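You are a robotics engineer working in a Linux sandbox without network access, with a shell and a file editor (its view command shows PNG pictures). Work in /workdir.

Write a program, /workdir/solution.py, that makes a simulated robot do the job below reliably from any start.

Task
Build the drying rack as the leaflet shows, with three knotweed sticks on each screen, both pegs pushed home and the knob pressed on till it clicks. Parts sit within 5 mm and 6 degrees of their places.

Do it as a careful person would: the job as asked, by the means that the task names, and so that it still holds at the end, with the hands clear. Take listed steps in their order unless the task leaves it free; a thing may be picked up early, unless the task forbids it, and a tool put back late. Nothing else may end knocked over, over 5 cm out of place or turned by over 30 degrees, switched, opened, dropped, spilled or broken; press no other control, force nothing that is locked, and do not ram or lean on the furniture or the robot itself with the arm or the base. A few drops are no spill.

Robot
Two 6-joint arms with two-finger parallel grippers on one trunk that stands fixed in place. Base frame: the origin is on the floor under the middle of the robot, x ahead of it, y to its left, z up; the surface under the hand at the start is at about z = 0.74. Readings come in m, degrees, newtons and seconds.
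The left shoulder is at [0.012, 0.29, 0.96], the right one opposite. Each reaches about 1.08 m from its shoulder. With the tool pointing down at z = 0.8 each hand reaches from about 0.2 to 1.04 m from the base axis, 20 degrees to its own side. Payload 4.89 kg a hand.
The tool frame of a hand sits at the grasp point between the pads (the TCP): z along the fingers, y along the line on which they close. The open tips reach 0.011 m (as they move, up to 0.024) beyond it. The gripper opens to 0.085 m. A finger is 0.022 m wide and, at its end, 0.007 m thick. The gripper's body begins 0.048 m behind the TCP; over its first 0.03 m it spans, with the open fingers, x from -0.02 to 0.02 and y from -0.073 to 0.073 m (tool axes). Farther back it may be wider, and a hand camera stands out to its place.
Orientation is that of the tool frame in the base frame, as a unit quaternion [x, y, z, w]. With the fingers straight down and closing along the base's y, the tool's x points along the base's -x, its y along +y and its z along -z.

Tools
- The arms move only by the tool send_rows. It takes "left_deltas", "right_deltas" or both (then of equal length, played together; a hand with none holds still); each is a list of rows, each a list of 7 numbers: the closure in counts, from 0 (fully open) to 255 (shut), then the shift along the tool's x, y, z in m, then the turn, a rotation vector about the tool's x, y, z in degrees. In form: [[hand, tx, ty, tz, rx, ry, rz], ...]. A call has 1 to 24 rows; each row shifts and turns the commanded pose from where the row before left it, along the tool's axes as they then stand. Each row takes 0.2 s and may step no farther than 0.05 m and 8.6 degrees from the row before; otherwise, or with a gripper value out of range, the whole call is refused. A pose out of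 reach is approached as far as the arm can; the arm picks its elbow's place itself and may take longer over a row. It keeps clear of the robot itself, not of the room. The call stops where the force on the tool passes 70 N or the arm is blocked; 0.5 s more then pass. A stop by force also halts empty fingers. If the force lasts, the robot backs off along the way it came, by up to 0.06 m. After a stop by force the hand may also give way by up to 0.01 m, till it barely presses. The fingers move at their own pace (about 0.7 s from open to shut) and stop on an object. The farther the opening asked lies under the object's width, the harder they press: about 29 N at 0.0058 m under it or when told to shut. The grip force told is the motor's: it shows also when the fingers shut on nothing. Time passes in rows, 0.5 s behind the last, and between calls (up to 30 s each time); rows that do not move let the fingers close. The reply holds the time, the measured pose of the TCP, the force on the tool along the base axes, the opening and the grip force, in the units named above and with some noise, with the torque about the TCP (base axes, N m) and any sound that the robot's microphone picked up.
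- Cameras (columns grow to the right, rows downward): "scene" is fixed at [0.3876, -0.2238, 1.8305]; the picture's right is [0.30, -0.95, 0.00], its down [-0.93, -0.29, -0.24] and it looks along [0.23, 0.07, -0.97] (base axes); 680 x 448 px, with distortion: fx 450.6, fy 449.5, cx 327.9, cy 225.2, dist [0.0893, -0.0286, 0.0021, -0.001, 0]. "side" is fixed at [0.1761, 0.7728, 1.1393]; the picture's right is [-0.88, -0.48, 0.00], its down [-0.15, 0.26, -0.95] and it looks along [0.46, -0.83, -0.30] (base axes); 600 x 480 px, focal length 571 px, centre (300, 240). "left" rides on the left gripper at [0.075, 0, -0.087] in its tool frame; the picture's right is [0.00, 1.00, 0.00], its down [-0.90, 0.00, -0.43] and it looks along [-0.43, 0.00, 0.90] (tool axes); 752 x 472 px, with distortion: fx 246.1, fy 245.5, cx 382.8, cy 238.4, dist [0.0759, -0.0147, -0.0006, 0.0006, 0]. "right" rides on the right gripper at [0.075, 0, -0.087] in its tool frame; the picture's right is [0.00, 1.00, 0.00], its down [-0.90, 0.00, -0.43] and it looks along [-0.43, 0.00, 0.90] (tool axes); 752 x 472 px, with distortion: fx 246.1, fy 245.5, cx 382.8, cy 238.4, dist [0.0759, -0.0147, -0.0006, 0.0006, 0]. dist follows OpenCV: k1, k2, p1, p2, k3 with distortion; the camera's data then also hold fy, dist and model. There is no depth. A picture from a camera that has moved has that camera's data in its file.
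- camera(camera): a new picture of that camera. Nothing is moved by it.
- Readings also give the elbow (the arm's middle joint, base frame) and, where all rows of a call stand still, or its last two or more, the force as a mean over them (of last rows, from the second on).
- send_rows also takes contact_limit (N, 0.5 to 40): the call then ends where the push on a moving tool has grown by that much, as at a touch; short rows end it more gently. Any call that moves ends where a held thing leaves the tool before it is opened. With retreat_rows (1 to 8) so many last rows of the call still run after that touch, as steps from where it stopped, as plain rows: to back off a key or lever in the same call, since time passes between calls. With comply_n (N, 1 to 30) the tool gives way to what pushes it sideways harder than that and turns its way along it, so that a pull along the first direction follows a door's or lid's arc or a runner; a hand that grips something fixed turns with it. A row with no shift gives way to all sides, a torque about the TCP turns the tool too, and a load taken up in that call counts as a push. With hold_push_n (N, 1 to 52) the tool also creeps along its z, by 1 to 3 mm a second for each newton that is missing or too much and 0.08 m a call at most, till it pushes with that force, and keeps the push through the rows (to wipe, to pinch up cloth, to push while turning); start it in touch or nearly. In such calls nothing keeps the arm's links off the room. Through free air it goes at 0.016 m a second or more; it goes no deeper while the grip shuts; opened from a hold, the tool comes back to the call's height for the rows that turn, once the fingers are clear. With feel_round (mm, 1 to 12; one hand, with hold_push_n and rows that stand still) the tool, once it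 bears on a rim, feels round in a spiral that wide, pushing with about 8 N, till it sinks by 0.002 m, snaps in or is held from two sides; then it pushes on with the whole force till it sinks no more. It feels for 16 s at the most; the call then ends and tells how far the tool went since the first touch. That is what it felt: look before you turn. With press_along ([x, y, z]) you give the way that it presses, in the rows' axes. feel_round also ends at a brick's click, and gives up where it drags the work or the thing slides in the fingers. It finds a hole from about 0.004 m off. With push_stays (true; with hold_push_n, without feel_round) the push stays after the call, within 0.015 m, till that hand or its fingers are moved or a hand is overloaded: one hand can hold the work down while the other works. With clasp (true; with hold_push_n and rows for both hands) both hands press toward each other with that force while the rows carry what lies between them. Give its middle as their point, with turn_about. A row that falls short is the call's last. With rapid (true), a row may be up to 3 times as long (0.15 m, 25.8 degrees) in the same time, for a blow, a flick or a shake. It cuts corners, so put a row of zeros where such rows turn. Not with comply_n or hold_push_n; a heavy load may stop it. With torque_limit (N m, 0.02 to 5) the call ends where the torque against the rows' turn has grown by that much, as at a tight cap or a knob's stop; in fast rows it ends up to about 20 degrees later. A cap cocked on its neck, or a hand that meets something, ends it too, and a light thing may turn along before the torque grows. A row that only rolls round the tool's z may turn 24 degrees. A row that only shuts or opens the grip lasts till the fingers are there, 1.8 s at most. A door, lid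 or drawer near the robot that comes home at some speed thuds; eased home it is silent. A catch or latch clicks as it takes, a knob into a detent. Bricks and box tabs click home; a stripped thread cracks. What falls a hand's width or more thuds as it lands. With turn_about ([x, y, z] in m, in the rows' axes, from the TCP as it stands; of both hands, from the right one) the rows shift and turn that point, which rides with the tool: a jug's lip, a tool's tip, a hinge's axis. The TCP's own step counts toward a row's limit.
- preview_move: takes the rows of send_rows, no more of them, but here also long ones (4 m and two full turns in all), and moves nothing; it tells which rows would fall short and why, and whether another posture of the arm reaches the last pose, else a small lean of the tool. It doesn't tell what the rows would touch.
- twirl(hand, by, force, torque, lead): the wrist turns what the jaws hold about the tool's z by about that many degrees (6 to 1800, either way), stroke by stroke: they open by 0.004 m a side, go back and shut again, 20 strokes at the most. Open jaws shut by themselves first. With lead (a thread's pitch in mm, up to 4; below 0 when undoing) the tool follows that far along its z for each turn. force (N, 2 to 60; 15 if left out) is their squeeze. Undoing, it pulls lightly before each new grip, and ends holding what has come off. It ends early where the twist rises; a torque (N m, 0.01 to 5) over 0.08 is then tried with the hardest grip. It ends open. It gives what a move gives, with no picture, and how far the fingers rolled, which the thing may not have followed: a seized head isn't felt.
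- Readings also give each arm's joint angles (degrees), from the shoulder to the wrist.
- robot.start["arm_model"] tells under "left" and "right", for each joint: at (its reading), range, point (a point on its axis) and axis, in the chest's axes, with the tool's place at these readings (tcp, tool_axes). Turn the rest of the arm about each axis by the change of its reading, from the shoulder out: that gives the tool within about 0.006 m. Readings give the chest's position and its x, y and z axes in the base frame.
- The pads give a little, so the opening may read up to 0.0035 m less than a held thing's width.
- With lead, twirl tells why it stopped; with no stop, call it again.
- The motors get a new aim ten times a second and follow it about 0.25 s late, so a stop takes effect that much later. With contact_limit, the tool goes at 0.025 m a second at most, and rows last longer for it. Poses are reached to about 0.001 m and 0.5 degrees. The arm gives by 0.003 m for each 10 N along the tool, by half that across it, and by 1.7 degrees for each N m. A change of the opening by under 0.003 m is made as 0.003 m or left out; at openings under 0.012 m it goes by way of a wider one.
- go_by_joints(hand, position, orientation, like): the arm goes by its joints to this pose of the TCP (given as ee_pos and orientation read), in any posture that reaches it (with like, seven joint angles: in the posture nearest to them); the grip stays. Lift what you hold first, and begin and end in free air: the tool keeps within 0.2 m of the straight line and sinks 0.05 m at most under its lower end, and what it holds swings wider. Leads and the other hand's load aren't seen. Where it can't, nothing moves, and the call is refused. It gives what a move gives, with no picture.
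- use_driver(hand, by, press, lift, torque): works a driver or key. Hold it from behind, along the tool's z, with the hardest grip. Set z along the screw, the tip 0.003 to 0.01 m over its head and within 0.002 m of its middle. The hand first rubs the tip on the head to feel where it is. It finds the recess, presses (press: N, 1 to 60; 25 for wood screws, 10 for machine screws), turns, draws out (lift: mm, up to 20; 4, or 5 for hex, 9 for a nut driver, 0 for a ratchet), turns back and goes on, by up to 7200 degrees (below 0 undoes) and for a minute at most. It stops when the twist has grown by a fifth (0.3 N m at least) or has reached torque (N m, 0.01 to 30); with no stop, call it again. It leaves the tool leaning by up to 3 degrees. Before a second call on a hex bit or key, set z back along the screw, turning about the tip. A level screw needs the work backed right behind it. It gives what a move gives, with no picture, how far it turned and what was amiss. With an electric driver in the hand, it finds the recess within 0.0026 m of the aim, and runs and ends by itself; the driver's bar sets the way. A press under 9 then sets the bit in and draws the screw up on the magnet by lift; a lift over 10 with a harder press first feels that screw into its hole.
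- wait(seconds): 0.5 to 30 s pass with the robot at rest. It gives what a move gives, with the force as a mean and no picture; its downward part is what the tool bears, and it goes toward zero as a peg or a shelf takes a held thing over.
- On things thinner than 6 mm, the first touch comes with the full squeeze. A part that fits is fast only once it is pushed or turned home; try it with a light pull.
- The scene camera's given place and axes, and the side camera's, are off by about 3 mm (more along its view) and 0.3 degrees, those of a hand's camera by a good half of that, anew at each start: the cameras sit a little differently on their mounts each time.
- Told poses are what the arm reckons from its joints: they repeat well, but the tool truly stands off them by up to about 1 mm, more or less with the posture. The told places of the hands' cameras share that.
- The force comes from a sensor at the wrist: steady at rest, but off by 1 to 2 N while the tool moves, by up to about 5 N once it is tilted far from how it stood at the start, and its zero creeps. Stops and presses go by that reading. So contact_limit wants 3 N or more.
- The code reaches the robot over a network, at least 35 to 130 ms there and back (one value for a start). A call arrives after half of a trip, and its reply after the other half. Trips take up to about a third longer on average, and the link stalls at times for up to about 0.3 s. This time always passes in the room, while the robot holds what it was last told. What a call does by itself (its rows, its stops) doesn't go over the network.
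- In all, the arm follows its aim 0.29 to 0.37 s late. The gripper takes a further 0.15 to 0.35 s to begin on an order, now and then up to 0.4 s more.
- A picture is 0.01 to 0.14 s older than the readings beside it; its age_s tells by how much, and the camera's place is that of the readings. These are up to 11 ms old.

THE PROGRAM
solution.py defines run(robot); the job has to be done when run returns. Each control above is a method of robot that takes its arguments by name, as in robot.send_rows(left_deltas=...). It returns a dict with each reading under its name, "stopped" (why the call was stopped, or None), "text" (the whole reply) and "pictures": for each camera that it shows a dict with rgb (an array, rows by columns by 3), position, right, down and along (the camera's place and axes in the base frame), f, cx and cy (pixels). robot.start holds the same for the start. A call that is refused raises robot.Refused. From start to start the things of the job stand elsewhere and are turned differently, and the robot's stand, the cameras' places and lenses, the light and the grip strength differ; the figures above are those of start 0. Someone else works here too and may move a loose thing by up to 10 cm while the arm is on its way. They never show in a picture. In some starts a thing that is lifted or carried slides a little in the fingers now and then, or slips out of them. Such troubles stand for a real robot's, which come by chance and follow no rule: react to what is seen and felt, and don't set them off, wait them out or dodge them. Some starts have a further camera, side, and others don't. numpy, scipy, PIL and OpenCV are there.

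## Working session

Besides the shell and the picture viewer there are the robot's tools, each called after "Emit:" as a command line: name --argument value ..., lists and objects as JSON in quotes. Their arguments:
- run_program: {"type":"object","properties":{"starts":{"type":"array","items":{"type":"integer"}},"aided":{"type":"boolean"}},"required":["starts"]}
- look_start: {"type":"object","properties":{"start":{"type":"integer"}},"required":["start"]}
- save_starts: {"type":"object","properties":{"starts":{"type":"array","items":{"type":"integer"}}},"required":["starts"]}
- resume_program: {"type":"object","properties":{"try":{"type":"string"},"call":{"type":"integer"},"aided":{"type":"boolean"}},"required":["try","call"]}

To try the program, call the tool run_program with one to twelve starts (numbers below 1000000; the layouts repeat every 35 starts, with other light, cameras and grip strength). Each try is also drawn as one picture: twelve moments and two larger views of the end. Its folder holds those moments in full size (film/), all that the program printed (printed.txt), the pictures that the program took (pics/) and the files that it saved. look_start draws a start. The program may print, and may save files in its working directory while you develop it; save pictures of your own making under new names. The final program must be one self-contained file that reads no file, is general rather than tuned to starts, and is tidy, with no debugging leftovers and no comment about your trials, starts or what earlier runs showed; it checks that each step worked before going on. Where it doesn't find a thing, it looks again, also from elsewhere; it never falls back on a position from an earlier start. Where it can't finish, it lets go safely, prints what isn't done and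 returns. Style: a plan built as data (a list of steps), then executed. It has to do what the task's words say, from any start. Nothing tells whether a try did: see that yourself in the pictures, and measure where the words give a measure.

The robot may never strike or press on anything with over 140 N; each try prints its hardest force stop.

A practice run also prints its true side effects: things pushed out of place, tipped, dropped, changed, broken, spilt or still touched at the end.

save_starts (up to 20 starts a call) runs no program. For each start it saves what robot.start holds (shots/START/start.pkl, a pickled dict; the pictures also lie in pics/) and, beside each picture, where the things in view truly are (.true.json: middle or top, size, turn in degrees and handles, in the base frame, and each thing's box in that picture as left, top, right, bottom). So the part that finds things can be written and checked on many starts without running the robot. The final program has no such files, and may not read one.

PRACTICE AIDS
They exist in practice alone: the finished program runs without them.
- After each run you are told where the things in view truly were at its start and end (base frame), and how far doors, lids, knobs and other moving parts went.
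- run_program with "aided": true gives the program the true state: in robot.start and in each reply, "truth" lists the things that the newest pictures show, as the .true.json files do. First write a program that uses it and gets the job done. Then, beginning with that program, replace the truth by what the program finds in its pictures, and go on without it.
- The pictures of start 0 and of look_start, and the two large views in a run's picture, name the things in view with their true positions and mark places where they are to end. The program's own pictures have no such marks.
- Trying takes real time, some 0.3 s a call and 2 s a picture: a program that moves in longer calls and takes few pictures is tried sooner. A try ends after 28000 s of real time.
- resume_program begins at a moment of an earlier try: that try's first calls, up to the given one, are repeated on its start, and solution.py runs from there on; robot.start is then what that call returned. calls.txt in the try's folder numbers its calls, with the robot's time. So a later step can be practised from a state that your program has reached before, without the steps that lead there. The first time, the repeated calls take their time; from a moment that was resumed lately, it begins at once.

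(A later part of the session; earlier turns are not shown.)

```bash
cd /workdir && wc -l src/*.py && cat src/a_geo.py src/b_shapes.py
```

```text
  172 src/a_geo.py
   93 src/b_shapes.py
  250 src/c_vis.py
  189 src/d_find.py
  126 src/e_arm.py
   99 src/f_plan.py
  121 src/g_world.py
  259 src/h_job.py
  119 src/z_dev.py
 1428 total
import copy
import itertools
from dataclasses import dataclass, field
from functools import lru_cache

import cv2
import numpy as np
from scipy.spatial import ConvexHull
from scipy.spatial.transform import Rotation

MM = 0.001
X, Y, Z = np.eye(3)


# ---------------------------------------------------------------------------
# Poses: 4 x 4 matrices in metres; angles are given in degrees
# ---------------------------------------------------------------------------

def pose(position=(0, 0, 0), rotation=np.eye(3)):
    T = np.eye(4)
    T[:3, :3], T[:3, 3] = rotation, position
    return T


def shift(x=0.0, y=0.0, z=0.0):
    """A pure translation, given in millimetres."""
    return pose(np.array([x, y, z]) * MM)


def turn(axis, degrees):
    return pose(rotation=cv2.Rodrigues(np.asarray(axis, float) * np.radians(degrees))[0])


def inv(T):
    return pose(-T[:3, :3].T @ T[:3, 3], T[:3, :3].T)


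def apply(T, points):
    return points @ T[:3, :3].T + T[:3, 3]


def unit(v):
    return v / np.maximum(np.linalg.norm(v, axis=-1, keepdims=True), 1e-12)


def rotvec(R):
    return Rotation.from_matrix(R[:3, :3]).as_rotvec()


def heading(v):
    return float(np.degrees(np.arctan2(v[1], v[0])))


def nudged(T, twist):
    """T after a shift and a turn (radians) along its own axes."""
    return T @ pose(twist[:3], cv2.Rodrigues(np.asarray(twist[3:], float))[0])


def twist_between(A, B):
    D = inv(A) @ B
    return np.r_[D[:3, 3], rotvec(D)]


def apart(A, B):
    """Distance in millimetres and angle in degrees between two poses."""
    twist = twist_between(A, B)
    return np.linalg.norm(twist[:3]) / MM, np.degrees(np.linalg.norm(twist[3:]))


def between(A, B, share):
    return nudged(A, share * twist_between(A, B))


# ---------------------------------------------------------------------------
# Shapes: unions of convex pieces, with points sampled along their edges
# ---------------------------------------------------------------------------

def span(value):
    return (-value, value) if np.isscalar(value) else value


def box(x, y, z):
    """Corners of a box; each extent is a (low, high) pair or a half width."""
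    return np.array(list(itertools.product(span(x), span(y), span(z))), float)


def loft(*boxes):
    return np.vstack([box(*b) for b in boxes])


def lathe(*rings, sides=24):
    """Points of a convex body of revolution about z, from (radius, z) rings."""
    a = np.linspace(0, 2 * np.pi, sides, endpoint=False)
    return np.vstack([np.c_[r * np.cos(a), r * np.sin(a), np.full(sides, z)] for r, z in rings])


def mirrored(pieces, axis):
    return list(pieces) + [p * (1 - 2 * axis) for p in pieces]


class Shape:
    """Built from point clouds in millimetres, one for each convex piece. A plain one is mere ground in pictures."""

    def __init__(self, pieces, spacing=3.0, plain=False):
        self.plain = plain
        self.corners = [np.asarray(p, float) * MM for p in pieces]
        planes, samples = [], []
        for index, points in enumerate(self.corners):
            hull = ConvexHull(points)
            planes.append(np.unique(hull.equations.round(7), axis=0))
            samples += [(index, *s) for s in self._edge_samples(hull, spacing * MM)]
        most = max(map(len, planes))
        self.planes = np.array([np.vstack([p] + [p[:1]] * (most - len(p))) for p in planes])
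        owner, point, tangent, first, second = (np.array(c) for c in zip(*samples))
        self.skeleton = np.vstack([point, [p.mean(0) for p in self.corners]])
        exposed = np.ones(len(point), bool)
        for probe in (first - second, second - first, first + second):
            depth = self.distances(point + 0.1 * MM * unit(probe))
            depth[np.arange(len(point)), owner] = 1.0
            exposed &= depth.min(1) > 1e-6
        self.points, self.tangents = point[exposed], tangent[exposed]
        self.faces = np.stack([first[exposed], second[exposed]], 1)
        self.creased = (first * second).sum(1)[exposed] < np.cos(np.radians(50))
        every = np.vstack(self.corners)
        self.low, self.high = every.min(0), every.max(0)
        self.middle = (self.low + self.high) / 2
        self.radius = np.linalg.norm(every - self.middle, axis=1).max()

    @staticmethod
    def _edge_samples(hull, spacing):
        normals = hull.equations[:, :3]
        for facet, neighbours in enumerate(hull.neighbors):
            for corner, other in enumerate(neighbours):
                if other > facet and normals[facet] @ normals[other] < 0.9999:
                    a, b = hull.points[np.delete(hull.simplices[facet], corner)]
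                    count = int(np.linalg.norm(b - a) / spacing + 0.87) or 1
                    for share in (np.arange(count) + 0.5) / count:
                        yield a + share * (b - a), unit(b - a), normals[facet], normals[other]

    def distances(self, points):
        """For each point and piece a lower bound of the distance; negative inside."""
        flat = self.planes.reshape(-1, 4)
        return (points @ flat[:, :3].T + flat[:, 3]).reshape(len(points), *self.planes.shape[:2]).max(2)

    def box_distance(self, points):
        return np.maximum(self.low - points, points - self.high).max(-1)

    def cast(self, eye, rays):
        """How many ray lengths from the eye each ray first meets the shape; inf if never."""
        reach = np.full(len(rays), np.inf)
        near = np.linalg.norm(np.cross(unit(rays), self.middle - eye), axis=1) <= self.radius
        if near.any():
            flat = self.planes.reshape(-1, 4)
            slope = (rays[near] @ flat[:, :3].T).reshape(-1, *self.planes.shape[:2])
            slope[np.abs(slope) < 1e-12] = 1e-12
            t = -(flat[:, :3] @ eye + flat[:, 3]).reshape(self.planes.shape[:2]) / slope
            enter = np.where(slope < 0, t, 0.0).max(2)
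            leave = np.where(slope > 0, t, np.inf).min(2)
            reach[near] = np.where((0 < enter) & (enter < leave), enter, np.inf).min(1)
        return reach


def gap(shape, T, other, U, enough=0.02):
    """A lower bound of the distance between two placed shapes, capped at `enough`."""
    least = enough
    if np.linalg.norm(apply(T, shape.middle) - apply(U, other.middle)) < shape.radius + other.radius + enough:
        for a, b, into in ((shape, other, inv(U) @ T), (other, shape, inv(T) @ U)):
            points = apply(into, a.skeleton)
            points = points[b.box_distance(points) < least]
            if len(points):
                least = min(least, b.distances(points).min())
    return least


# ---------------------------------------------------------------------------
# The parts and the hand, in millimetres
# ---------------------------------------------------------------------------

TABLE_Z = 0.740
MAT_Z = 0.749
SLOT_X = 66.4
SIDE_HEIGHT = 141.5
RUNNER_TOPS = (15.1, 57.3, 99.5)
NOTCH_PITCH = 34.0


def plate(length, width, z, holes):
    """A plate with square-cornered holes along x, each (centre, half length, half width)."""
    pieces, x = [], -length
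    for centre, half, across in holes:
        pieces += [box((x, centre - half), width, z), *mirrored([box((centre - half, centre + half), (across, width), z)], Y)]
        x = centre + half
    return pieces + [box((x, length), width, z)]


def side_pieces():
    """Origin between the lower shoulders, runners towards +x."""
    pieces = [box(5, 55, (0, SIDE_HEIGHT)), loft((5, 30, (-20.5, 0)), (3, 28, (-24.5, -24.5))),
              box(5, 12, (SIDE_HEIGHT, 153.1)), *mirrored([box(5, (4.7, 12), (153.1, 163))], Y),
              loft((5, 12, (163, 168)), (2.6, 9.5, (172.5, 172.5)))]
    return pieces + [loft(((5, 13), 55, (z - 7, z - 2.4)), ((5, 13), 50.3, (z, z))) for z in RUNNER_TOPS]


def screen_pieces():
    """Origin under the middle notch, pull towards -y."""
    half = [loft(((52, 60), (-55.6, 46), (0, 12)), ((54, 58), (55, 55), (2, 10))),
            *(box((x - 4.9, x + 4.9), (-55.6, 47), (0.5, 4)) for x in (18, 36)),
            *mirrored([box((33.2, 38.8), y, (4, 11.8)) for y in ((8.9, 25.1), (42.9, 46.5))], Y)]
    return [box(69, (-61.1, -55.6), (0, 22)), box(7.5, (-78.7, -61.1), (3.4, 20.7)),
            box(4.9, (-55.6, 47), (0.5, 4)), box(52, (47, 53), (0, 9.2)), *mirrored(half, X)]


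HALF_TURN = turn(Z, 180)
BASE = Shape(plate(95, 62, (-32, 0), [(-SLOT_X, 5.7, 30.7), (SLOT_X, 5.7, 30.7)]), 4)
SIDE = Shape(side_pieces())
SCREEN = Shape(screen_pieces())
STICK = Shape([lathe((8, -49), (8, 49))[:, [2, 0, 1]]])
RAIL = Shape(plate(100, 22, (0, 12), [(-SLOT_X, 5.8, 13), (0, 4.4, 4.4), (SLOT_X, 5.8, 13)]), 2)
PEG = Shape([box((-15.2, 0), 6.5, (-3.9, 13.6)), loft(((0, 20.3), 3.9, 3.9), ((26.2, 26.2), 2.5, 2.5))], 1.2)
KNOB = Shape([lathe((2.9, -10.1), (4, -8.1), (4, 0)), lathe((10.9, 0), (10.9, 2), (8, 8.2)),
              lathe((8, 8.2), (13.8, 14), (13.8, 25), (11.7, 27.4))], 1.5)
KNOB_HOLDER = Shape(plate(15, 15, (0, 12), [(0, 4.6, 4.6)]), 2)
SIDE_HOLDER = Shape([box(15, 45, (-25, -0.5))], 5)
LEAFLET = Shape([apply(turn(Y, 30), box((0, 2), 210, (0, 300)))], 8, plain=True)
TABLE = Shape([box(2000, 2000, (-100, 0))], 2000, plain=True)
CLEATS = Shape(mirrored(mirrored([box((27.5, 33), (9, 22), (-8, -2))], X), Y), plain=True)
MATS = [Shape([box(150, half, 4.5)], 8, plain=True) for half in (153, 143.5)]

CAMERA_MOUNT = pose((0.075, 0, -0.087), np.array([[0, 1, 0], [-0.9031, 0, -0.4294], [-0.4294, 0, 0.9031]]).T)
FULL_OPENING = 85.2


def tip_depth(opening):
    """How far the fingertips reach beyond the TCP; the pads swing on a link."""
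    return np.sqrt(57.5 ** 2 - (opening / 2 - 5.6) ** 2) - 33.0


def pad_pieces(opening):
    inner, tip = opening / 2, tip_depth(opening)
    return mirrored([loft((11, (inner, inner + 6.5), (tip - 37.5, tip - 1.5)), (9.5, (inner, inner + 6.5), (tip, tip)))], Y)


OPEN_PADS = Shape([p + (0.15, 0, 0.5) for p in pad_pieces(FULL_OPENING)], 1)


@lru_cache(maxsize=None)
def hand_shapes(opening):
    """The fingertips and the rest of the hand, in the tool's frame."""
    inner, tip = opening / 2, tip_depth(opening)
    swing = 0.8 * (1 - opening / FULL_OPENING) - 0.12
    knuckle = (30.6 + 31.7 * np.cos(swing), -83.5 + 31.7 * np.sin(swing))
    pivot, heel = (inner + 7.5, tip - 44.5), (inner + 25.5, tip - 51)

    def joints(half_width, *centres):
        return np.vstack([lathe((6.5, -half_width), (6.5, half_width), sides=8)[:, [2, 0, 1]] + (0, *c) for c in centres])

    def prism(half_width, *corners):
        return np.array([(x, y, z) for x, z in corners for y in span(half_width)])

    backing = box(11, (inner + 6.5, inner + 12.5), (tip - 40, tip - 6))
    links = [np.vstack([joints(15, pivot), joints(20, (13.2, -77.5))]), joints(15, pivot, heel, knuckle, (30.6, -83.5))]
    body = [loft((14, 15, (-48, -48)), (14, 39, (-98, -80))), lathe((38, -97), (38, -145), sides=12),
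            box((-54, -30), 16, (-118, -82))]
    camera = [prism(13, (62, -93), (87, -81), (97, -101), (72, -113)), prism(6, (36, -108), (36, -121), (70, -94), (74, -104))]
    return Shape([*pad_pieces(opening), *mirrored([backing], Y)], 3), Shape([*mirrored(links, Y), *body, *camera], 6)
```

```bash
cd /workdir && cat src/c_vis.py src/d_find.py
```

```text
# ---------------------------------------------------------------------------
# Pictures, and fitting a shape's edges to them
# ---------------------------------------------------------------------------

def saturation(rgb):
    return (rgb.max(-1) - rgb.min(-1)) / (rgb.max(-1) + 20)


def brightness(rgb):
    return np.log(rgb.mean(-1) + 40)


def darkness(rgb):
    return -brightness(rgb)


@dataclass(frozen=True)
class Tint:
    """A colour as log(red / green) and log(green / blue), with the range of its brightness."""
    warm: float
    yellow: float
    level: tuple = (30, 300)
    slack: float = 0.09

    def __call__(self, rgb):
        r, g, b = np.moveaxis(np.log(rgb + 4), -1, 0)
        size = np.hypot(self.warm, self.yellow)
        along = ((r - g) * self.warm + (g - b) * self.yellow) / size ** 2
        across = ((r - g) * self.yellow - (g - b) * self.warm) / size
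        top = rgb.max(-1)
        lit = np.clip(np.minimum(top / self.level[0], self.level[1] / (top + 1)), 0, 1) ** 3
        return lit * np.clip((along - 0.25) / 0.45, 0, 1) * np.exp(-0.5 * (across / self.slack) ** 4)


class View:
    """One picture with its camera. `blockers` are the (shape, pose) pairs of the robot in it."""

    def __init__(self, picture):
        axes = np.array([picture["right"], picture["down"], picture["along"]]).T
        self.T = pose(picture["position"], Rotation.from_matrix(axes).as_matrix())
        self.focal = np.array([picture["f"], picture.get("fy", picture["f"])], float)
        self.centre = np.array([picture["cx"], picture["cy"]], float) - 0.5
        self.lens = np.array(picture.get("dist", np.zeros(5)), float)
        self.blockers = []
        rgb = np.asarray(picture["rgb"], np.float32)[..., :3]
        self.size = np.array(rgb.shape[1::-1])
        coarse = cv2.resize(rgb, None, fx=0.2, fy=0.2, interpolation=cv2.INTER_AREA).reshape(-1, 3)
        greys = coarse[(coarse.min(1) > 0.72 * coarse.max(1)) & (coarse.max(1) > 70) & (coarse.max(1) < 250)]
        white = np.median(greys if len(greys) > 50 else coarse, axis=0)
        self.rgb = rgb * (150 / np.maximum(white, 1)).astype(np.float32)

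    @property
    def eye(self):
        return self.T[:3, 3]

    def project(self, points):
        """Pixels of the points; those behind the camera or far aside land outside the picture."""
        q = (points - self.eye) @ self.T[:3, :3]
        depth = np.maximum(q[..., 2], 1e-6)
        x, y = np.clip(q[..., 0] / depth, -4, 4), np.clip(q[..., 1] / depth, -4, 4)
        r = np.minimum(x * x + y * y, 3.2)
        k1, k2, p1, p2, k3 = self.lens
        scale = 1 + r * (k1 + r * (k2 + r * k3))
        bent = np.stack([x * scale + 2 * p1 * x * y + p2 * (r + 2 * x * x),
                         y * scale + 2 * p2 * x * y + p1 * (r + 2 * y * y)], -1)
        return bent * self.focal + self.centre

    def lift(self, pixels):
        """Points one metre deep on the sight lines through the pixels."""
        flat = cv2.undistortPoints(((pixels - self.centre) / self.focal).reshape(-1, 1, 2), np.eye(3), self.lens)
        return apply(self.T, np.c_[flat.reshape(-1, 2), np.ones(len(pixels))])

    def shows(self, pixels, border=3):
        return ((pixels >= border) & (pixels <= self.size - 1 - border)).all(-1)

    def sample(self, pixels, image=None):
        pixels = pixels.astype(np.float32)
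        return cv2.remap(self.rgb if image is None else image, pixels[..., 0], pixels[..., 1],
                         cv2.INTER_LINEAR, borderMode=cv2.BORDER_REPLICATE)

    def reach(self, points, placed):
        """Share of the way to each point at which the sight line first meets a placed shape."""
        nearest = np.full(len(points), np.inf)
        for shape, T in placed:
            rays = (points - self.eye) @ T[:3, :3]
            nearest = np.minimum(nearest, shape.cast(apply(inv(T), self.eye), rays))
        return nearest

    def open_mask(self, placed):
        """An image that is 1 where neither the robot nor a placed shape is in the way."""
        small = self.size // 6
        pixels = (np.stack(np.meshgrid(*map(np.arange, small)), -1) + 0.5) * self.size / small
        free = np.isinf(self.reach(self.lift(pixels.reshape(-1, 2)), [*self.blockers, *placed]))
        return cv2.resize(free.reshape(small[::-1]).astype(np.float32), tuple(self.size)) ** 4

    def patches(self, shape, T, others):
        """The colours where the placed shape should show, and those of the free ground around it."""
        pixels = self.project(apply(T, shape.skeleton))
        pixels = pixels[self.shows(pixels)]
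        if len(pixels) < 8:
            return np.zeros((0, 3)), np.zeros((0, 3))
        rim = 0.012 * self.focal[0] / np.linalg.norm(apply(T, shape.middle) - self.eye)
        grid = np.stack(np.meshgrid(*np.linspace(pixels.min(0) - rim, pixels.max(0) + rim, 40).T), -1).reshape(-1, 2)
        grid = grid[self.shows(grid)]
        far, colours = self.lift(grid), self.sample(grid[None])[0]
        own = self.reach(far, [(shape, T)])
        rest = self.reach(far, [*((s, U) for s, U in others if not s.plain), *self.blockers])
        return colours[own < rest], colours[np.isinf(own) & np.isinf(rest)]


class Outline:
    """The edges of a placed shape that one view can show, with the picture's response across them."""

    STEP = 0.5

    def __init__(self, shape, T, view, others, reach_px, cue):
        self.view = view
        sight = unit(apply(inv(T), view.eye) - shape.points)
        facing = np.einsum("nij,nj->ni", shape.faces, sight)
        rim = (facing.max(1) > 0) & (facing.min(1) <= 0)
        keep = rim | (shape.creased & (facing.min(1) > 0.12))
        keep &= np.abs((sight * shape.tangents).sum(1)) < 0.96
        keep &= view.shows(view.project(apply(T, shape.points)), 5)
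        keep = np.flatnonzero(keep)
        keep = keep[view.reach(apply(T, shape.points[keep]), [(shape, T)]) > 0.997]
        keep = keep[::1 + len(keep) // 500]
        outward = unit(np.cross(sight[keep], shape.tangents[keep]))
        outward *= np.sign((outward * shape.faces[keep].sum(1)).sum(1))[:, None]
        points, outward = apply(T, shape.points[keep]), outward @ T[:3, :3].T
        pixel = np.linalg.norm(points - view.eye, axis=1, keepdims=True) / view.focal[0]
        others = [*((s, U) for s, U in others if not s.plain), *view.blockers]
        beside = [view.reach(points + k * pixel * outward, others) for k in (2.5, -1.5)]
        seen = np.minimum(*beside) > 1 - 2 / view.focal[0]
        own = view.reach(points + 2.5 * pixel * outward, [(shape, T)])
        self.bare = (rim[keep] & np.isinf(own) & np.isinf(beside[0]))[seen]
        self.local, points, outward = shape.points[keep][seen], points[seen], outward[seen]
        self.pixels = view.project(points)
        along = unit(view.project(points + 1e-4 * shape.tangents[keep][seen] @ T[:3, :3].T) - self.pixels)
        self.normals = along[:, ::-1] * [1, -1]
        self.normals *= np.sign(((view.project(points + 1e-4 * outward) - self.pixels) * self.normals).sum(1))[:, None]
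        self.offsets = np.arange(-np.ceil(reach_px), np.ceil(reach_px) + 0.1, self.STEP)
        if len(points):
            self.slope, self.response = self._respond(along, cue)

    def _respond(self, along, cue):
        """Edges against the bare background count only where the cue falls from inside to outside."""
        padded = np.arange(-4, len(self.offsets) + 4) * self.STEP + self.offsets[0]
        line = self.pixels[:, None] + padded[None, :, None] * self.normals[:, None]
        colour = np.mean([self.view.sample(line + k * along[:, None]) for k in (-1.2, 0, 1.2)], axis=0)
        inner, outer = colour[:, :-8], colour[:, 8:]
        slope = np.linalg.norm(colour[:, 6:-2] - colour[:, 2:-6], axis=2)
        level = 0.5 * (inner.mean(2) + outer.mean(2)) + 40
        gate = np.where(self.bare[:, None], np.clip(0.1 + (cue(inner) - cue(outer)) / 0.15, 0.1, 1.0), 0.6)
        return slope, gate * np.tanh(slope / level / 0.3)

    def moved(self, T):
        """How far each edge point has gone across its edge at pose T, in pixels."""
        return ((self.view.project(apply(T, self.local)) - self.pixels) * self.normals).sum(1)

    def jacobian(self, frame, inside):
        """The same for small twists of a frame that carries the shape at `inside`."""
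        here = self.moved(frame @ inside)
        return np.stack([(self.moved(nudged(frame, 1e-5 * axis) @ inside) - here) / 1e-5 for axis in np.eye(6)], 1)

    def matches(self, expected, width):
        """The offset and strength of the likeliest picture edge near each expected offset."""
        s = self.slope
        peak = np.zeros(s.shape, bool)
        peak[:, 1:-1] = (s[:, 1:-1] >= s[:, :-2]) & (s[:, 1:-1] > s[:, 2:])
        nearness = np.exp(-0.5 * ((self.offsets - expected[:, None]) / width) ** 2)
        best = np.clip(np.argmax(self.response * peak * nearness, 1), 1, s.shape[1] - 2)
        row = np.arange(len(s))
        a, b, c = s[row, best - 1], s[row, best], s[row, best + 1]
        refined = np.clip(0.5 * (a - c) / np.minimum(a - 2 * b + c, -1e-6), -0.5, 0.5)
        return self.offsets[best] + refined * self.STEP, self.response[row, best] * peak[row, best]


@dataclass
class Fit:
    """A fitted pose. `edges` is the mean strength of the picture's edges on its outline."""
    T: np.ndarray
    edges: float = 0.0
    count: int = 0
    colour: float = 0.0


def fit(members, views, others, doubt, frame=None, cue=saturation):
    """Moves (shape, pose) pairs as one body onto the edges in the views; gives the first one's pose.

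    `doubt` is how far they may be off, in millimetres and degrees along the axes of `frame`.
    Without a frame these are the robot's axes, through the first shape's middle.
    """
    sigma = np.array(doubt, float) * np.repeat([MM, np.radians(1)], 3)
    first = pose(apply(members[0][1], members[0][0].middle)) if frame is None else frame
    carried = [(shape, inv(first) @ T) for shape, T in members]

    def outlines(frame, reach_px):
        placed = [(shape, frame @ inside) for shape, inside in carried]
        found = [(Outline(shape, T, view, [*others, *placed[:k], *placed[k + 1:]], reach_px(view), cue), carried[k][1])
                 for k, (shape, T) in enumerate(placed) for view in views]
        return [(outline, inside) for outline, inside in found if len(outline.local)]

    def search_px(view):
        travel = 2.5 * (sigma[:3].max() + sigma[3:].max() * members[0][0].radius)
        return np.clip(travel * view.focal[0] / max(np.linalg.norm(first[:3, 3] - view.eye), 0.08), 4, 60)

    frame = nudged(first, coarse_twist(outlines(first, search_px), first, sigma))
    for widths in ((2.5, 2.0, 1.5), (1.2, 1.0, 0.8, 0.8)):
        seen = outlines(frame, lambda view: 2.5 * widths[0])
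        if sum(len(o.local) for o, _ in seen) < 8:
            return Fit(members[0][1])
        J = np.vstack([o.jacobian(frame, inside) for o, inside in seen])
        for width in widths:
            now = [o.moved(frame @ inside) for o, inside in seen]
            found, strength = np.hstack([o.matches(n, width) for (o, _), n in zip(seen, now)])
            error = found - np.hstack(now)
            weight = strength * np.clip(1 - (error / (2 * width)) ** 2, 0, 1) ** 2
            information = J.T @ (J * weight[:, None]) + np.diag(sigma ** -2)
            pull = J.T @ (weight * error) - twist_between(first, frame) / sigma ** 2
            frame = nudged(frame, np.linalg.solve(information, pull))
    return Fit(frame @ carried[0][1], float(np.mean(strength * np.exp(-0.5 * (error / 1.2) ** 2))), len(weight))


def coarse_twist(outlines, frame, sigma):
    """The best of many twists within the doubt, judged by the edge responses."""
    noise = np.random.default_rng(0).standard_normal((1500, 6)).clip(-2.5, 2.5)
    noise[0] = 0
    some = slice(None, None, 1 + sum(len(o.local) for o, _ in outlines) // 400)
    tables = [(o.response[some], o.jacobian(frame, inside)[some], o.offsets) for o, inside in outlines]
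    best = np.zeros(6)
    for scale, blur in ((1.0, 3.0), (0.4, 2.0), (0.15, 1.0)) if tables else ():
        twists = best + noise * sigma * scale
        score, count = 0, 0
        for response, J, offsets in tables:
            smooth = cv2.GaussianBlur(response, (0, 1), blur)
            column = ((J @ twists.T - offsets[0]) / Outline.STEP + 0.5).clip(0, len(offsets) - 1).astype(int)
            score, count = score + np.take_along_axis(smooth, column, 1).sum(0), count + len(J)
        best = twists[np.argmax(score / count - 0.002 * ((twists / sigma) ** 2).sum(1))]
    return best


def calibrated_mount(views):
    """Where a hand's camera really sits, from views in which that hand is wide open."""
    seen = [copy.copy(view) for view in views]
    for view in seen:
        view.T, view.blockers = CAMERA_MOUNT, []
    pads = fit([(OPEN_PADS, np.eye(4))], seen, [], (1.5, 1.5, 1.5, 0.01, 0.01, 0.01), cue=darkness)
    return inv(pads.T) @ CAMERA_MOUNT


# ---------------------------------------------------------------------------
# Finding things: colour maps seen from above propose poses, the edge fit tests them
# ---------------------------------------------------------------------------

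CELL = 0.002
WORK_AREA = np.array([[0.20, -0.76], [1.10, 0.62]])


def lying(shape, rotation=np.eye(4), on=(TABLE_Z + MAT_Z) / 2):
    """The pose in which a turned shape rests on a level, with its middle over the origin."""
    points = apply(rotation, np.vstack(shape.corners))
    middle = (points.min(0) + points.max(0)) / 2
    return pose((-middle[0], -middle[1], on - points[:, 2].min())) @ rotation


@dataclass(frozen=True)
class Rest:
    """A way to lie. The template matches `poses[0]` over `turns`; all poses are then tried there."""
    poses: tuple
    turns: tuple = tuple(range(0, 180, 6))
    doubt: tuple = (3, 3, 4, 3, 3, 4)
    slices: tuple = ()


@dataclass(frozen=True, eq=False)
class Kind:
    name: str
    shape: Shape
    tint: Tint | None
    rests: tuple
    count: int = 1

    @property
    def cue(self):
        return saturation if self.tint else brightness


def turned(T, count):
    return tuple(turn(Z, 360 * k / count) @ T for k in range(count))


DARK_WOOD = Tint(0.30, 0.20, (30, 140))
PALE_WOOD = Tint(0.16, 0.25, (100, 300))
SQUARE = tuple(range(-16, 17, 2))
ALL_ROUND = tuple(range(0, 360, 12))
FLAT = (4, 4, 0.3, 0.1, 0.1, 2)

side_kind = Kind("side", SIDE, Tint(0.39, 0.42), (
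    Rest(turned(pose((0, 0, MAT_Z + 0.026)), 2), doubt=(5, 5, 1, 0.7, 0.7, 4), slices=(0.785, 0.85, 0.91, 0.94)),), 2)
base_kind = Kind("base", BASE, DARK_WOOD, (Rest((lying(BASE, on=TABLE_Z),), doubt=(3, 3, 1, 0.5, 0.5, 4)),))
rail_kind = Kind("rail", RAIL, DARK_WOOD, (Rest((lying(RAIL),)),))
screen_kind = Kind("screen", SCREEN, PALE_WOOD, (Rest(turned(lying(SCREEN) @ shift(y=-9), 4), tuple(range(0, 90, 5))),), 3)
stick_kind = Kind("stick", STICK, Tint(-0.10, 0.49), (Rest((lying(STICK),)),), 9)
knob_kind = Kind("knob", KNOB, Tint(0.9, 0.05, slack=0.2), (
    Rest((lying(KNOB, turn(Y, 84)),), ALL_ROUND, (2, 2, 4, 4, 4, 10)),
    Rest((pose((0, 0, MAT_Z + 0.012)),), (0,))))
holder_kind = Kind("knob holder", KNOB_HOLDER, PALE_WOOD, (
    Rest((lying(KNOB_HOLDER, on=MAT_Z),), tuple(range(0, 90, 10)), (2, 2, 0.5, 0.5, 0.5, 6)),))
peg_kind = Kind("peg", PEG, Tint(0.15, 0.45, (70, 300)), (
    Rest(tuple(lying(PEG, turn(X, roll)) for roll in (0, 90, -90, 180)), ALL_ROUND, (2, 2, 4, 4, 4, 8)),), 2)
leaflet_kind = Kind("leaflet", LEAFLET, None, (Rest((pose((0, 0, TABLE_Z)),), SQUARE, (3, 14, 1, 0.3, 1, 2)),))
mat_kinds = [Kind("mat", shape, None, (Rest((lying(shape, on=TABLE_Z),), SQUARE, FLAT),)) for shape in MATS]


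def footprint(points_by_piece, size):
    mask = np.zeros((2 * size + 1,) * 2, np.uint8)
    for points in points_by_piece:
        cells = np.round(16 * (points[:, 1::-1] / CELL + size)).astype(np.int32)
        cv2.fillConvexPoly(mask, cv2.convexHull(cells), 255, cv2.LINE_8, 4)
    return mask > 0


def grown(mask, cells):
    disc = cv2.getStructuringElement(cv2.MORPH_ELLIPSE, (2 * cells + 1,) * 2)
    return cv2.dilate(mask.astype(np.uint8), disc) > 0


def templates(kind, rest, heading_degrees):
    """(height, kernel) pairs that weigh a thing's inside against a band around it."""
    pieces = [apply(turn(Z, heading_degrees) @ rest.poses[0], p) for p in kind.shape.corners]
    every = np.vstack(pieces)
    low, high = every[:, 2].min(), every[:, 2].max()
    size = int(np.abs(every[:, :2]).max() / CELL) + 10
    whole = footprint(pieces, size)
    if rest.slices:
        cuts = [(z, footprint([p for p in pieces if p[:, 2].min() <= z <= p[:, 2].max()], size)) for z in rest.slices]
        bands = [(z, cut, grown(whole, 4) & ~cut) for z, cut in cuts]
    elif kind.tint:
        blur = int(0.3 * (high - low) / CELL)
        bands = [(0.3 * low + 0.7 * high, whole, grown(whole, blur + 4) & ~grown(whole, blur))]
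    else:
        grounded = grown(footprint([every[every[:, 2] < MAT_Z + MM]], size), 6)
        bands = [(MAT_Z - 0.004, whole & grown(~whole, 3) & grounded, grown(whole, 3) & ~whole & grounded)]
    return [(z, (inside / inside.sum() - 0.85 * outside / outside.sum()).astype(np.float32) / len(bands))
            for z, inside, outside in bands]


class Finder:
    """Looks for things in a set of views, within an area; `tall` things hide what is behind them."""

    def __init__(self, views, tall=(), area=WORK_AREA):
        self.views, self.corner = views, area[0]
        self.masks = [view.open_mask(tall) for view in views]
        self.cells = np.stack(np.meshgrid(*(np.arange(*limits, CELL) for limits in area.T), indexing="ij"), -1)

    def layer(self, tint, z):
        """How well the views agree on the tint (or, without one, on pale borders) at height z."""
        points = np.dstack([self.cells, np.full(self.cells.shape[:2], z)])
        total, weights = 0, 0.02
        for view, mask in zip(self.views, self.masks):
            pixels = view.project(points)
            weight = view.shows(pixels) * view.sample(pixels, mask) * unit(view.eye - points)[..., 2] ** 2
            colours = view.sample(pixels)
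            if tint:
                value = tint(colours)
            else:
                level = brightness(colours)
                value = np.tanh((level - cv2.GaussianBlur(level, (0, 0), 3)) / 0.03) * (saturation(colours) < 0.15)
            total, weights = total + weight * value, weights + weight
        return (total / weights).astype(np.float32)

    def proposals(self, kind, rest, known):
        """Poses about the origin at which the rest's template matches, best first."""
        taken = np.zeros(self.cells.shape[:2], np.uint8)
        for shape, T in known if kind.tint else ():
            if not shape.plain:
                cells = (apply(T, np.vstack(shape.corners))[:, :2] - self.corner) / CELL
                cv2.fillConvexPoly(taken, cv2.convexHull(cells[:, ::-1].round().astype(np.int32)), 1)
        layer = lru_cache(maxsize=None)(lambda z: self.layer(kind.tint, z) * (1 - taken))
        scores = np.array([sum(cv2.filter2D(layer(round(z, 3)), -1, kernel, borderType=cv2.BORDER_CONSTANT)
                               for z, kernel in templates(kind, rest, angle)) for angle in rest.turns])
        best, angles = scores.max(0), scores.argmax(0)
        for _ in range(kind.count + 5):
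            cell = np.unravel_index(best.argmax(), best.shape)
            if best[cell] < 0.12:
                return
            T = pose((*self.cells[cell], 0)) @ turn(Z, rest.turns[angles[cell]])
            yield best[cell], T, rest
            best[np.abs(self.cells - self.cells[cell]).max(-1) < 0.012] = 0
            best[kind.shape.box_distance(apply(inv(T @ rest.poses[0]), np.dstack(
                [self.cells, np.full(best.shape, apply(rest.poses[0], kind.shape.middle)[2])]))) < 0] = 0

    def find(self, kind, known, count):
        """Up to `count` well-supported fits that clash neither with `known` nor with each other."""
        proposals = sorted((p for rest in kind.rests for p in self.proposals(kind, rest, known)), key=lambda p: -p[0])
        found = []
        tested = []  # dev
        for score, T, rest in proposals:
            if len(found) >= count and score < 0.75 * min(s for s, _ in found):
                break
            views = sorted(self.views, key=lambda v: -self.clarity(v, kind.shape, T @ rest.poses[0]))[:3]
            best = max((judge(kind, T @ lie, views, known, rest.doubt) for lie in rest.poses), key=merit)
            tested.append((round(float(score), 2), round(best.edges, 2), round(best.colour, 2), best.T[:3, 3].round(3)))  # dev
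            if believed(best):
                found.append((score, best))
        self.tested = tested  # dev
        kept = []
        for _, best in sorted(found, key=lambda f: -merit(f[1])):
            placed = [*known, *((kind.shape, k.T) for k in kept)]
            if all(shape.plain or gap(kind.shape, best.T, shape, T) > -3 * MM for shape, T in placed):
                kept.append(best)
        return kept[:count]

    def clarity(self, view, shape, T):
        points = apply(T, shape.skeleton[::1 + len(shape.skeleton) // 40])
        pixels = view.project(points)
        seen = view.shows(pixels) * view.sample(pixels[None], self.masks[self.views.index(view)])[0]
        return seen.mean() / np.linalg.norm(points.mean(0) - view.eye)


def judge(kind, start, views, others, doubt, frame=None):
    """Fits a thing's edges, and measures how well its colour stands out there."""
    result = fit([(kind.shape, start)], views, others, doubt, frame, kind.cue)
    own, around = (np.vstack(c) for c in zip(*(view.patches(kind.shape, result.T, others) for view in views)))
    if len(own) and kind.tint:
        result.colour = float(kind.tint(own).mean() - kind.tint(around).sum() / (len(around) + 1))
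    elif len(own):
        result.colour = float(np.mean(saturation(own) < 0.15))
    return result


def merit(result):
    return result.edges * result.colour


def believed(result):
    return result.edges > 0.27 and merit(result) > 0.17
```

```bash
cd /workdir && cat src/e_arm.py src/f_plan.py src/g_world.py
```

```text
# ---------------------------------------------------------------------------
# An arm: kinematics, moves, grip and camera
# ---------------------------------------------------------------------------

class Setback(Exception):
    """An attempt went wrong in a way that a new attempt may put right."""


class Chain:
    """The joints of one arm, from the robot's own model of it. Angles here are in radians."""

    def __init__(self, start, name, tool):
        model = start["arm_model"][name]
        chest = pose(start["chest position"], np.array(start["chest axes"]).T)
        self.used = [k for k, axis in enumerate(model["axis"]) if np.any(axis)]
        self.points = apply(chest, np.array(model["point"])[self.used])
        self.axes = unit(np.array(model["axis"])[self.used] @ chest[:3, :3].T)
        self.home = np.radians(model["at"])[self.used]
        self.limits = np.radians(np.array(model["range"])[self.used] + [6, -6])
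        self.tool = tool

    def forward(self, q):
        """The tool's pose, and a point and the direction of each joint's axis."""
        T, points, axes = np.eye(4), [], []
        for point, axis, angle in zip(self.points, self.axes, q - self.home):
            points.append(apply(T, point))
            axes.append(T[:3, :3] @ axis)
            R = cv2.Rodrigues(axis * angle)[0]
            T = T @ pose(point - R @ point, R)
        return T @ self.tool, np.array(points), np.array(axes)

    def solve(self, goal):
        """Joint angles for a tool pose in the arm's usual posture; None if there are none."""
        q = self.home.copy()
        swing = heading(goal[:3, 3] - self.points[0]) - heading(self.tool[:3, 3] - self.points[0])
        q[0] += np.radians(swing) * self.axes[0, 2]
        T, _, axes = self.forward(q)
        q[-1] += rotvec(goal @ inv(T)) @ axes[-1]
        for _ in range(15):
            T, points, axes = self.forward(q)
            error = np.r_[goal[:3, 3] - T[:3, 3], rotvec(goal @ inv(T))]
            if np.abs(error).max() < 1e-4:
                q[-1] = (q[-1] + np.pi) % (2 * np.pi) - np.pi
                return q if ((q > self.limits[:, 0]) & (q < self.limits[:, 1])).all() else None
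            J = np.vstack([np.cross(axes, T[:3, 3] - points).T, axes.T])
            step = np.linalg.solve(J.T @ J + 1e-5 * np.eye(6), J.T @ error)
            q += step * min(1, 0.5 / np.abs(step).max())
        return None

    def bones(self, q):
        """Centres of balls, 0.05 m in radius, that cover the forearm and the wrist."""
        T, points, axes = self.forward(q)
        wrist = points[-1] - 0.1 * T[:3, 2]
        corners = [points[2], points[3], points[4], wrist, points[-1]]
        return np.vstack([np.linspace(a, b, int(np.linalg.norm(b - a) / 0.03) + 2) for a, b in zip(corners, corners[1:])])


class Arm:
    def __init__(self, robot, name):
        self.robot, self.name = robot, name
        self.reply = robot.start
        self.chain = Chain(robot.start, name, self.T)
        self.aim = self.T
        self.asked = FULL_OPENING
        self.mount = None
        self.load = None
        self.in_hand = np.eye(4)

    def reading(self, what):
        return np.array(self.reply[f"{self.name}_{what}"], float)

    @property
    def T(self):
        return pose(self.reading("ee_pos"), Rotation.from_quat(self.reading("orientation")).as_matrix())

    @property
    def joints(self):
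        return np.radians(self.reading("joint angles"))[self.chain.used]

    @property
    def opening(self):
        return float(self.reading("grip_width")) / MM

    @property
    def shapes(self):
        return hand_shapes(round(self.opening))

    def send(self, twists, **options):
        """Sends rows; tells why they were cut short, or None."""
        closure = int(round(np.clip(255 * (1 - self.asked / FULL_OPENING), 0, 255)))
        for first in range(0, len(twists), 24):
            rows = [[closure, *map(float, t[:3]), *map(float, np.degrees(t[3:]))] for t in twists[first:first + 24]]
            self.reply = self.robot.send_rows(**{f"{self.name}_deltas": rows}, **options)
            for twist in twists[first:first + 24]:
                self.aim = nudged(self.aim, twist)
            log_move(self, rows, options)  # dev
            if self.reply["stopped"] or "hold_push_n" in options:
                self.aim = self.T
                return self.reply["stopped"]
        return None

    def move(self, *poses, stride=0.04, **options):
        """Straight moves through the poses."""
        twists, last = [], self.aim
        for goal in poses:
            distance, angle = apart(last, goal)
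            count = int(max(distance * MM / stride, angle / 8)) + 1
            stops = [between(last, goal, k / count) for k in range(count + 1)]
            twists += [twist_between(a, b) for a, b in zip(stops, stops[1:])]
            last = goal
        return self.send(twists, **options)

    def grip(self, opening):
        if opening != self.asked:
            self.asked = opening
            self.send([np.zeros(6)])

    def look(self):
        """A new picture from this hand, placed by the tool's pose and the camera's true mount."""
        view = View(self.robot.camera(camera=self.name)["pictures"][self.name])
        log_view(self, view)  # dev
        view.T = self.T @ (CAMERA_MOUNT if self.mount is None else self.mount)
        view.blockers = [(shape, self.T) for shape in self.shapes]
        return view


# ---------------------------------------------------------------------------
# The plan: how each kind of part is held, and the steps of the leaflet
# ---------------------------------------------------------------------------

@dataclass(frozen=True, eq=False)
class Handling:
    """Lengths in millimetres. All lists have their likeliest entry first.

    grasps: poses of the tool in the part's frame
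    spins:  turns that leave the part looking the same, to choose from when taking it
    seats:  the same for letting go of it, with a small drop where the fingers need room
    way_in: offsets from its place through which it comes; it is looked at in the first `looks` of them
    """
    width: float
    openings: tuple
    release: float
    grasps: tuple
    spins: tuple
    seats: tuple
    way_in: tuple
    looks: int = 2
    push: float = 6.0


def grasp(tips, camera_heading, lean, width):
    """The fingertips at a point, from above; the hand leans towards its camera by `lean`."""
    return shift(*tips) @ turn(Z, camera_heading) @ turn(Y, lean) @ turn(X, 180) @ shift(z=-tip_depth(width))


def corner(lean):
    """How far a leaning pad's corner hangs below the middle of its tip."""
    return 11 * abs(np.sin(np.radians(lean)))


SAME = (np.eye(4),)
EITHER_WAY = (np.eye(4), HALF_TURN)
STICK_SEATS = tuple(shift(0, aside, drop) @ turn(X, roll) @ end for drop, aside, roll in (
    (1.5, 0, 0), (3.5, 0, 0), (3, 0, 12), (3, 0, -12), (5, 0, 0), (5, 0, 13), (5, 0, -13), (5.5, 3, 0), (5.5, -3, 0),
    (8, 3, 0), (8, -3, 0), (8, 0, 14), (8, 0, -14)) for end in EITHER_WAY)

HANDLING = {
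    side_kind: Handling(
        10, (32, 22), 24,
        tuple(grasp((0, 0, 145 + corner(lean)), 90 * end, lean * end, 10) for lean in (0, 12, -12, 24, -24) for end in (1, -1)),
        SAME, SAME, (shift(z=55), shift(z=30))),
    screen_kind: Handling(
        15, (32, 22), 25,
        tuple(grasp((0, -63 - 11 * np.cos(np.radians(lean)), 3.5 + corner(lean)), -90, lean, 15) for lean in (15, 3, 28)),
        SAME, (shift(z=0.5),), (shift(0, -140, 8), shift(0, -118, 6), shift(0, -3, 4))),
    stick_kind: Handling(
        16, (30, 24, 21), 21,
        tuple(grasp((along, 0, -depth - 0.3 * corner(lean)), 0, lean, 16)
              for depth in (4, 2.5) for along, lean in ((15, 0), (2, 0), (36, 0), (-20, 0), (12, -12), (0, 15), (12, -25), (0, 28))),
        tuple(turn(X, roll) @ end for roll in (0, 8, -8) for end in EITHER_WAY), STICK_SEATS, (shift(z=140),), 1),
    rail_kind: Handling(
        44, (60, 52), 54,
        tuple(grasp((along, 0, 2.5 + corner(lean)), 0, lean, 44) for lean in (0, 15, -15) for along in (0, 25, -25)),
        EITHER_WAY, EITHER_WAY, (shift(z=60), shift(z=36))),
    peg_kind: Handling(
        13, (28, 20), 21,
        tuple(grasp((-2 - 11 * np.cos(np.radians(lean)), 0, -1.5 + corner(lean)), side, lean * (side / 90 - 1), 13)
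              for side, lean in ((180, 10), (180, 0), (180, 25), (0, 0), (0, 20))),
        SAME, (shift(z=0.7),), (shift(-45, 0, 12), shift(x=-30)), push=8),
    knob_kind: Handling(
        27.6, (44, 35), 38,
        tuple(shift(z=19.5) @ grasp((0, 0, 0), 0, lean, 27.6) @ shift(z=4) for lean in (42, 30, 52, 15)),
        tuple(turn(Z, angle) for angle in (0, 12, -12, *range(45, 360, 45))),
        tuple(turn(Z, angle) for angle in (90, -90, 60, -60, 120, -120, 30, -30, 150, -150)), (shift(z=35), shift(z=14)), push=8),
}


@dataclass(frozen=True, eq=False)
class Step:
    """A part goes to `place`, given in the rack's frame; the `hosts` are the parts that take it."""
    name: str
    kind: Kind
    place: np.ndarray
    hosts: tuple


def leaflet_steps():
    """The rack's frame: origin on top of the base, x along it, front towards -y."""
    ends = {"first": np.eye(4), "second": HALF_TURN}
    sides = tuple(f"{end} side" for end in ends)
    steps = [Step(f"{end} side", side_kind, T @ shift(-SLOT_X), ("base",)) for end, T in ends.items()]
    for level, height in zip(("bottom", "middle", "top"), RUNNER_TOPS):
        screen = Step(f"{level} screen", screen_kind, shift(0, 0.6, height), sides)
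        steps.append(screen)
        steps += [Step(f"{notch} stick on the {screen.name}", stick_kind, screen.place @ shift(0, y, 12), (screen.name,))
                  for notch, y in (("front", -NOTCH_PITCH), ("middle", 0), ("back", NOTCH_PITCH))]
    steps.append(Step("rail", rail_kind, shift(z=SIDE_HEIGHT), sides))
    steps += [Step(f"{end} peg", peg_kind, T @ shift(-SLOT_X - 5, 0, SIDE_HEIGHT + 15.9), (f"{end} side",))
              for end, T in ends.items()]
    return steps + [Step("knob", knob_kind, shift(z=SIDE_HEIGHT + 12), ("rail",))]


PLAN = leaflet_steps()


# ---------------------------------------------------------------------------
# What is known of the table, and where the arms may go in it
# ---------------------------------------------------------------------------

@dataclass(eq=False)
class Thing:
    """A thing on the table. Once it is part of the rack it has the name and the place of its step."""
    kind: Kind
    T: np.ndarray
    name: str = ""
    place: np.ndarray | None = None

    @property
    def placed(self):
        return self.kind.shape, self.T


class World:
    def __init__(self):
        self.things = []
        self.fixtures = [(TABLE, pose((0, 0, TABLE_Z)))]

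    def placed(self, *without):
        return [thing.placed for thing in self.things if thing not in without] + self.fixtures

    def loose(self, kind):
        return [thing for thing in self.things if thing.kind is kind and not thing.name]

    def built(self):
        return {thing.name: thing for thing in self.things if thing.name}

    def target(self, step):
        """Where a step's part is to end, as its hosts stand now."""
        hosts = [self.built()[name] for name in step.hosts]
        poses = [host.T @ inv(host.place) @ step.place for host in hosts]
        return between(poses[0], poses[-1], 0.5)


def clearance(shapes, T, obstacles, enough):
    return min((gap(shape, T, other, U, enough) for shape in shapes for other, U in obstacles), default=enough)


def arm_clearance(arm, q, obstacles):
    bones = arm.chain.bones(q)
    least = 1.0
    for shape, T in obstacles:
        if apply(T, shape.middle)[2] + shape.radius > bones[:, 2].min() - 0.08:
            least = min(least, shape.distances(apply(inv(T), bones)).min() - 0.05)
    return least


def room(arm, poses, opening, obstacles):
    """How freely the hand passes through the poses, in millimetres; bulkier links need more room than the tips."""
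    tips, body = hand_shapes(round(opening))
    least = 5 * MM
    for T in poses:
        q = arm.chain.solve(T)
        if q is None:
            return -np.inf
        least = min(least, clearance([tips], T, obstacles, least), clearance([body], T, obstacles, least + 3 * MM) - 3 * MM,
                    arm_clearance(arm, q, obstacles) - 3 * MM)
    return least / MM


def swept(*poses, stride=12):
    """The poses, with more in between."""
    result = [poses[0]]
    for a, b in zip(poses, poses[1:]):
        count = int(apart(a, b)[0] / stride) + 1
        result += [between(a, b, (k + 1) / count) for k in range(count)]
    return result


def detours(start, goal):
    """Lists of poses to go by: none, then ever higher ones, then ones nearer the robot."""
    yield []
    top = max(start[2, 3], goal[2, 3])
    rng = np.random.default_rng(0)
    tries = [(rise, np.zeros(3)) for rise in (0, 0.03, 0.06, 0.1, 0.15, 0.2)]
    tries += [(rng.uniform(0, 0.2), rng.uniform((-0.25, -0.15, 0), (0.02, 0.15, 0.15))) for _ in range(60)]
    for rise, aside in tries:
        up, over = (pose((0, 0, top + rise - T[2, 3])) @ T for T in (start, goal))
        if not aside.any():
            yield from ([up], [over], [up, over])
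        else:
            yield [up, pose(aside) @ between(up, over, 0.5), over]
            yield [pose(aside) @ start, pose(aside) @ goal]


def route(arm, goal, obstacles):
    """Poses that take the hand and its load to the goal through free air, by way of the joints."""
    bodies = [(shape, np.eye(4)) for shape in arm.shapes] + ([(arm.load.kind.shape, arm.in_hand)] if arm.load else [])

    def free(q, enough):
        T = arm.chain.forward(q)[0]
        return min(arm_clearance(arm, q, obstacles) + 0.01,
                   *(clearance([shape], T @ inside, obstacles, enough) for shape, inside in bodies))

    first, last = arm.chain.solve(arm.aim), arm.chain.solve(goal)
    if last is None:
        raise Setback("a pose is out of reach")
    first = arm.joints if first is None else first
    ends = [(T[:3, 3], free(q, 0.025) - MM) for T, q in ((arm.aim, first), (goal, last))]
    for margin in (0.025, 0.012):
        for stops in detours(arm.aim, goal):
            corners = [first, *map(arm.chain.solve, stops), last]
            if any(q is None for q in corners):
                continue
            path = []
            for a, b in zip(corners, corners[1:]):
                distance, angle = apart(arm.chain.forward(a)[0], arm.chain.forward(b)[0])
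                count = int(max(distance / 17, angle / 3.7, np.degrees(np.abs(b - a).max()) / 3.7)) + 1
                path += list(np.linspace(a, b, 2 * (count // 2) + 3)[1:])
            poses = [arm.chain.forward(q)[0] for q in path]
            needs = [min(margin, *(spare + 0.15 * np.linalg.norm(T[:3, 3] - end) for end, spare in ends)) for T in poses]
            order = sorted(range(len(path)), key=lambda k: k % 4)
            if all(free(path[k], needs[k] + MM) >= needs[k] for k in order):
                return [*poses[1:-1:2], goal]
    raise Setback("no free way was found")
```

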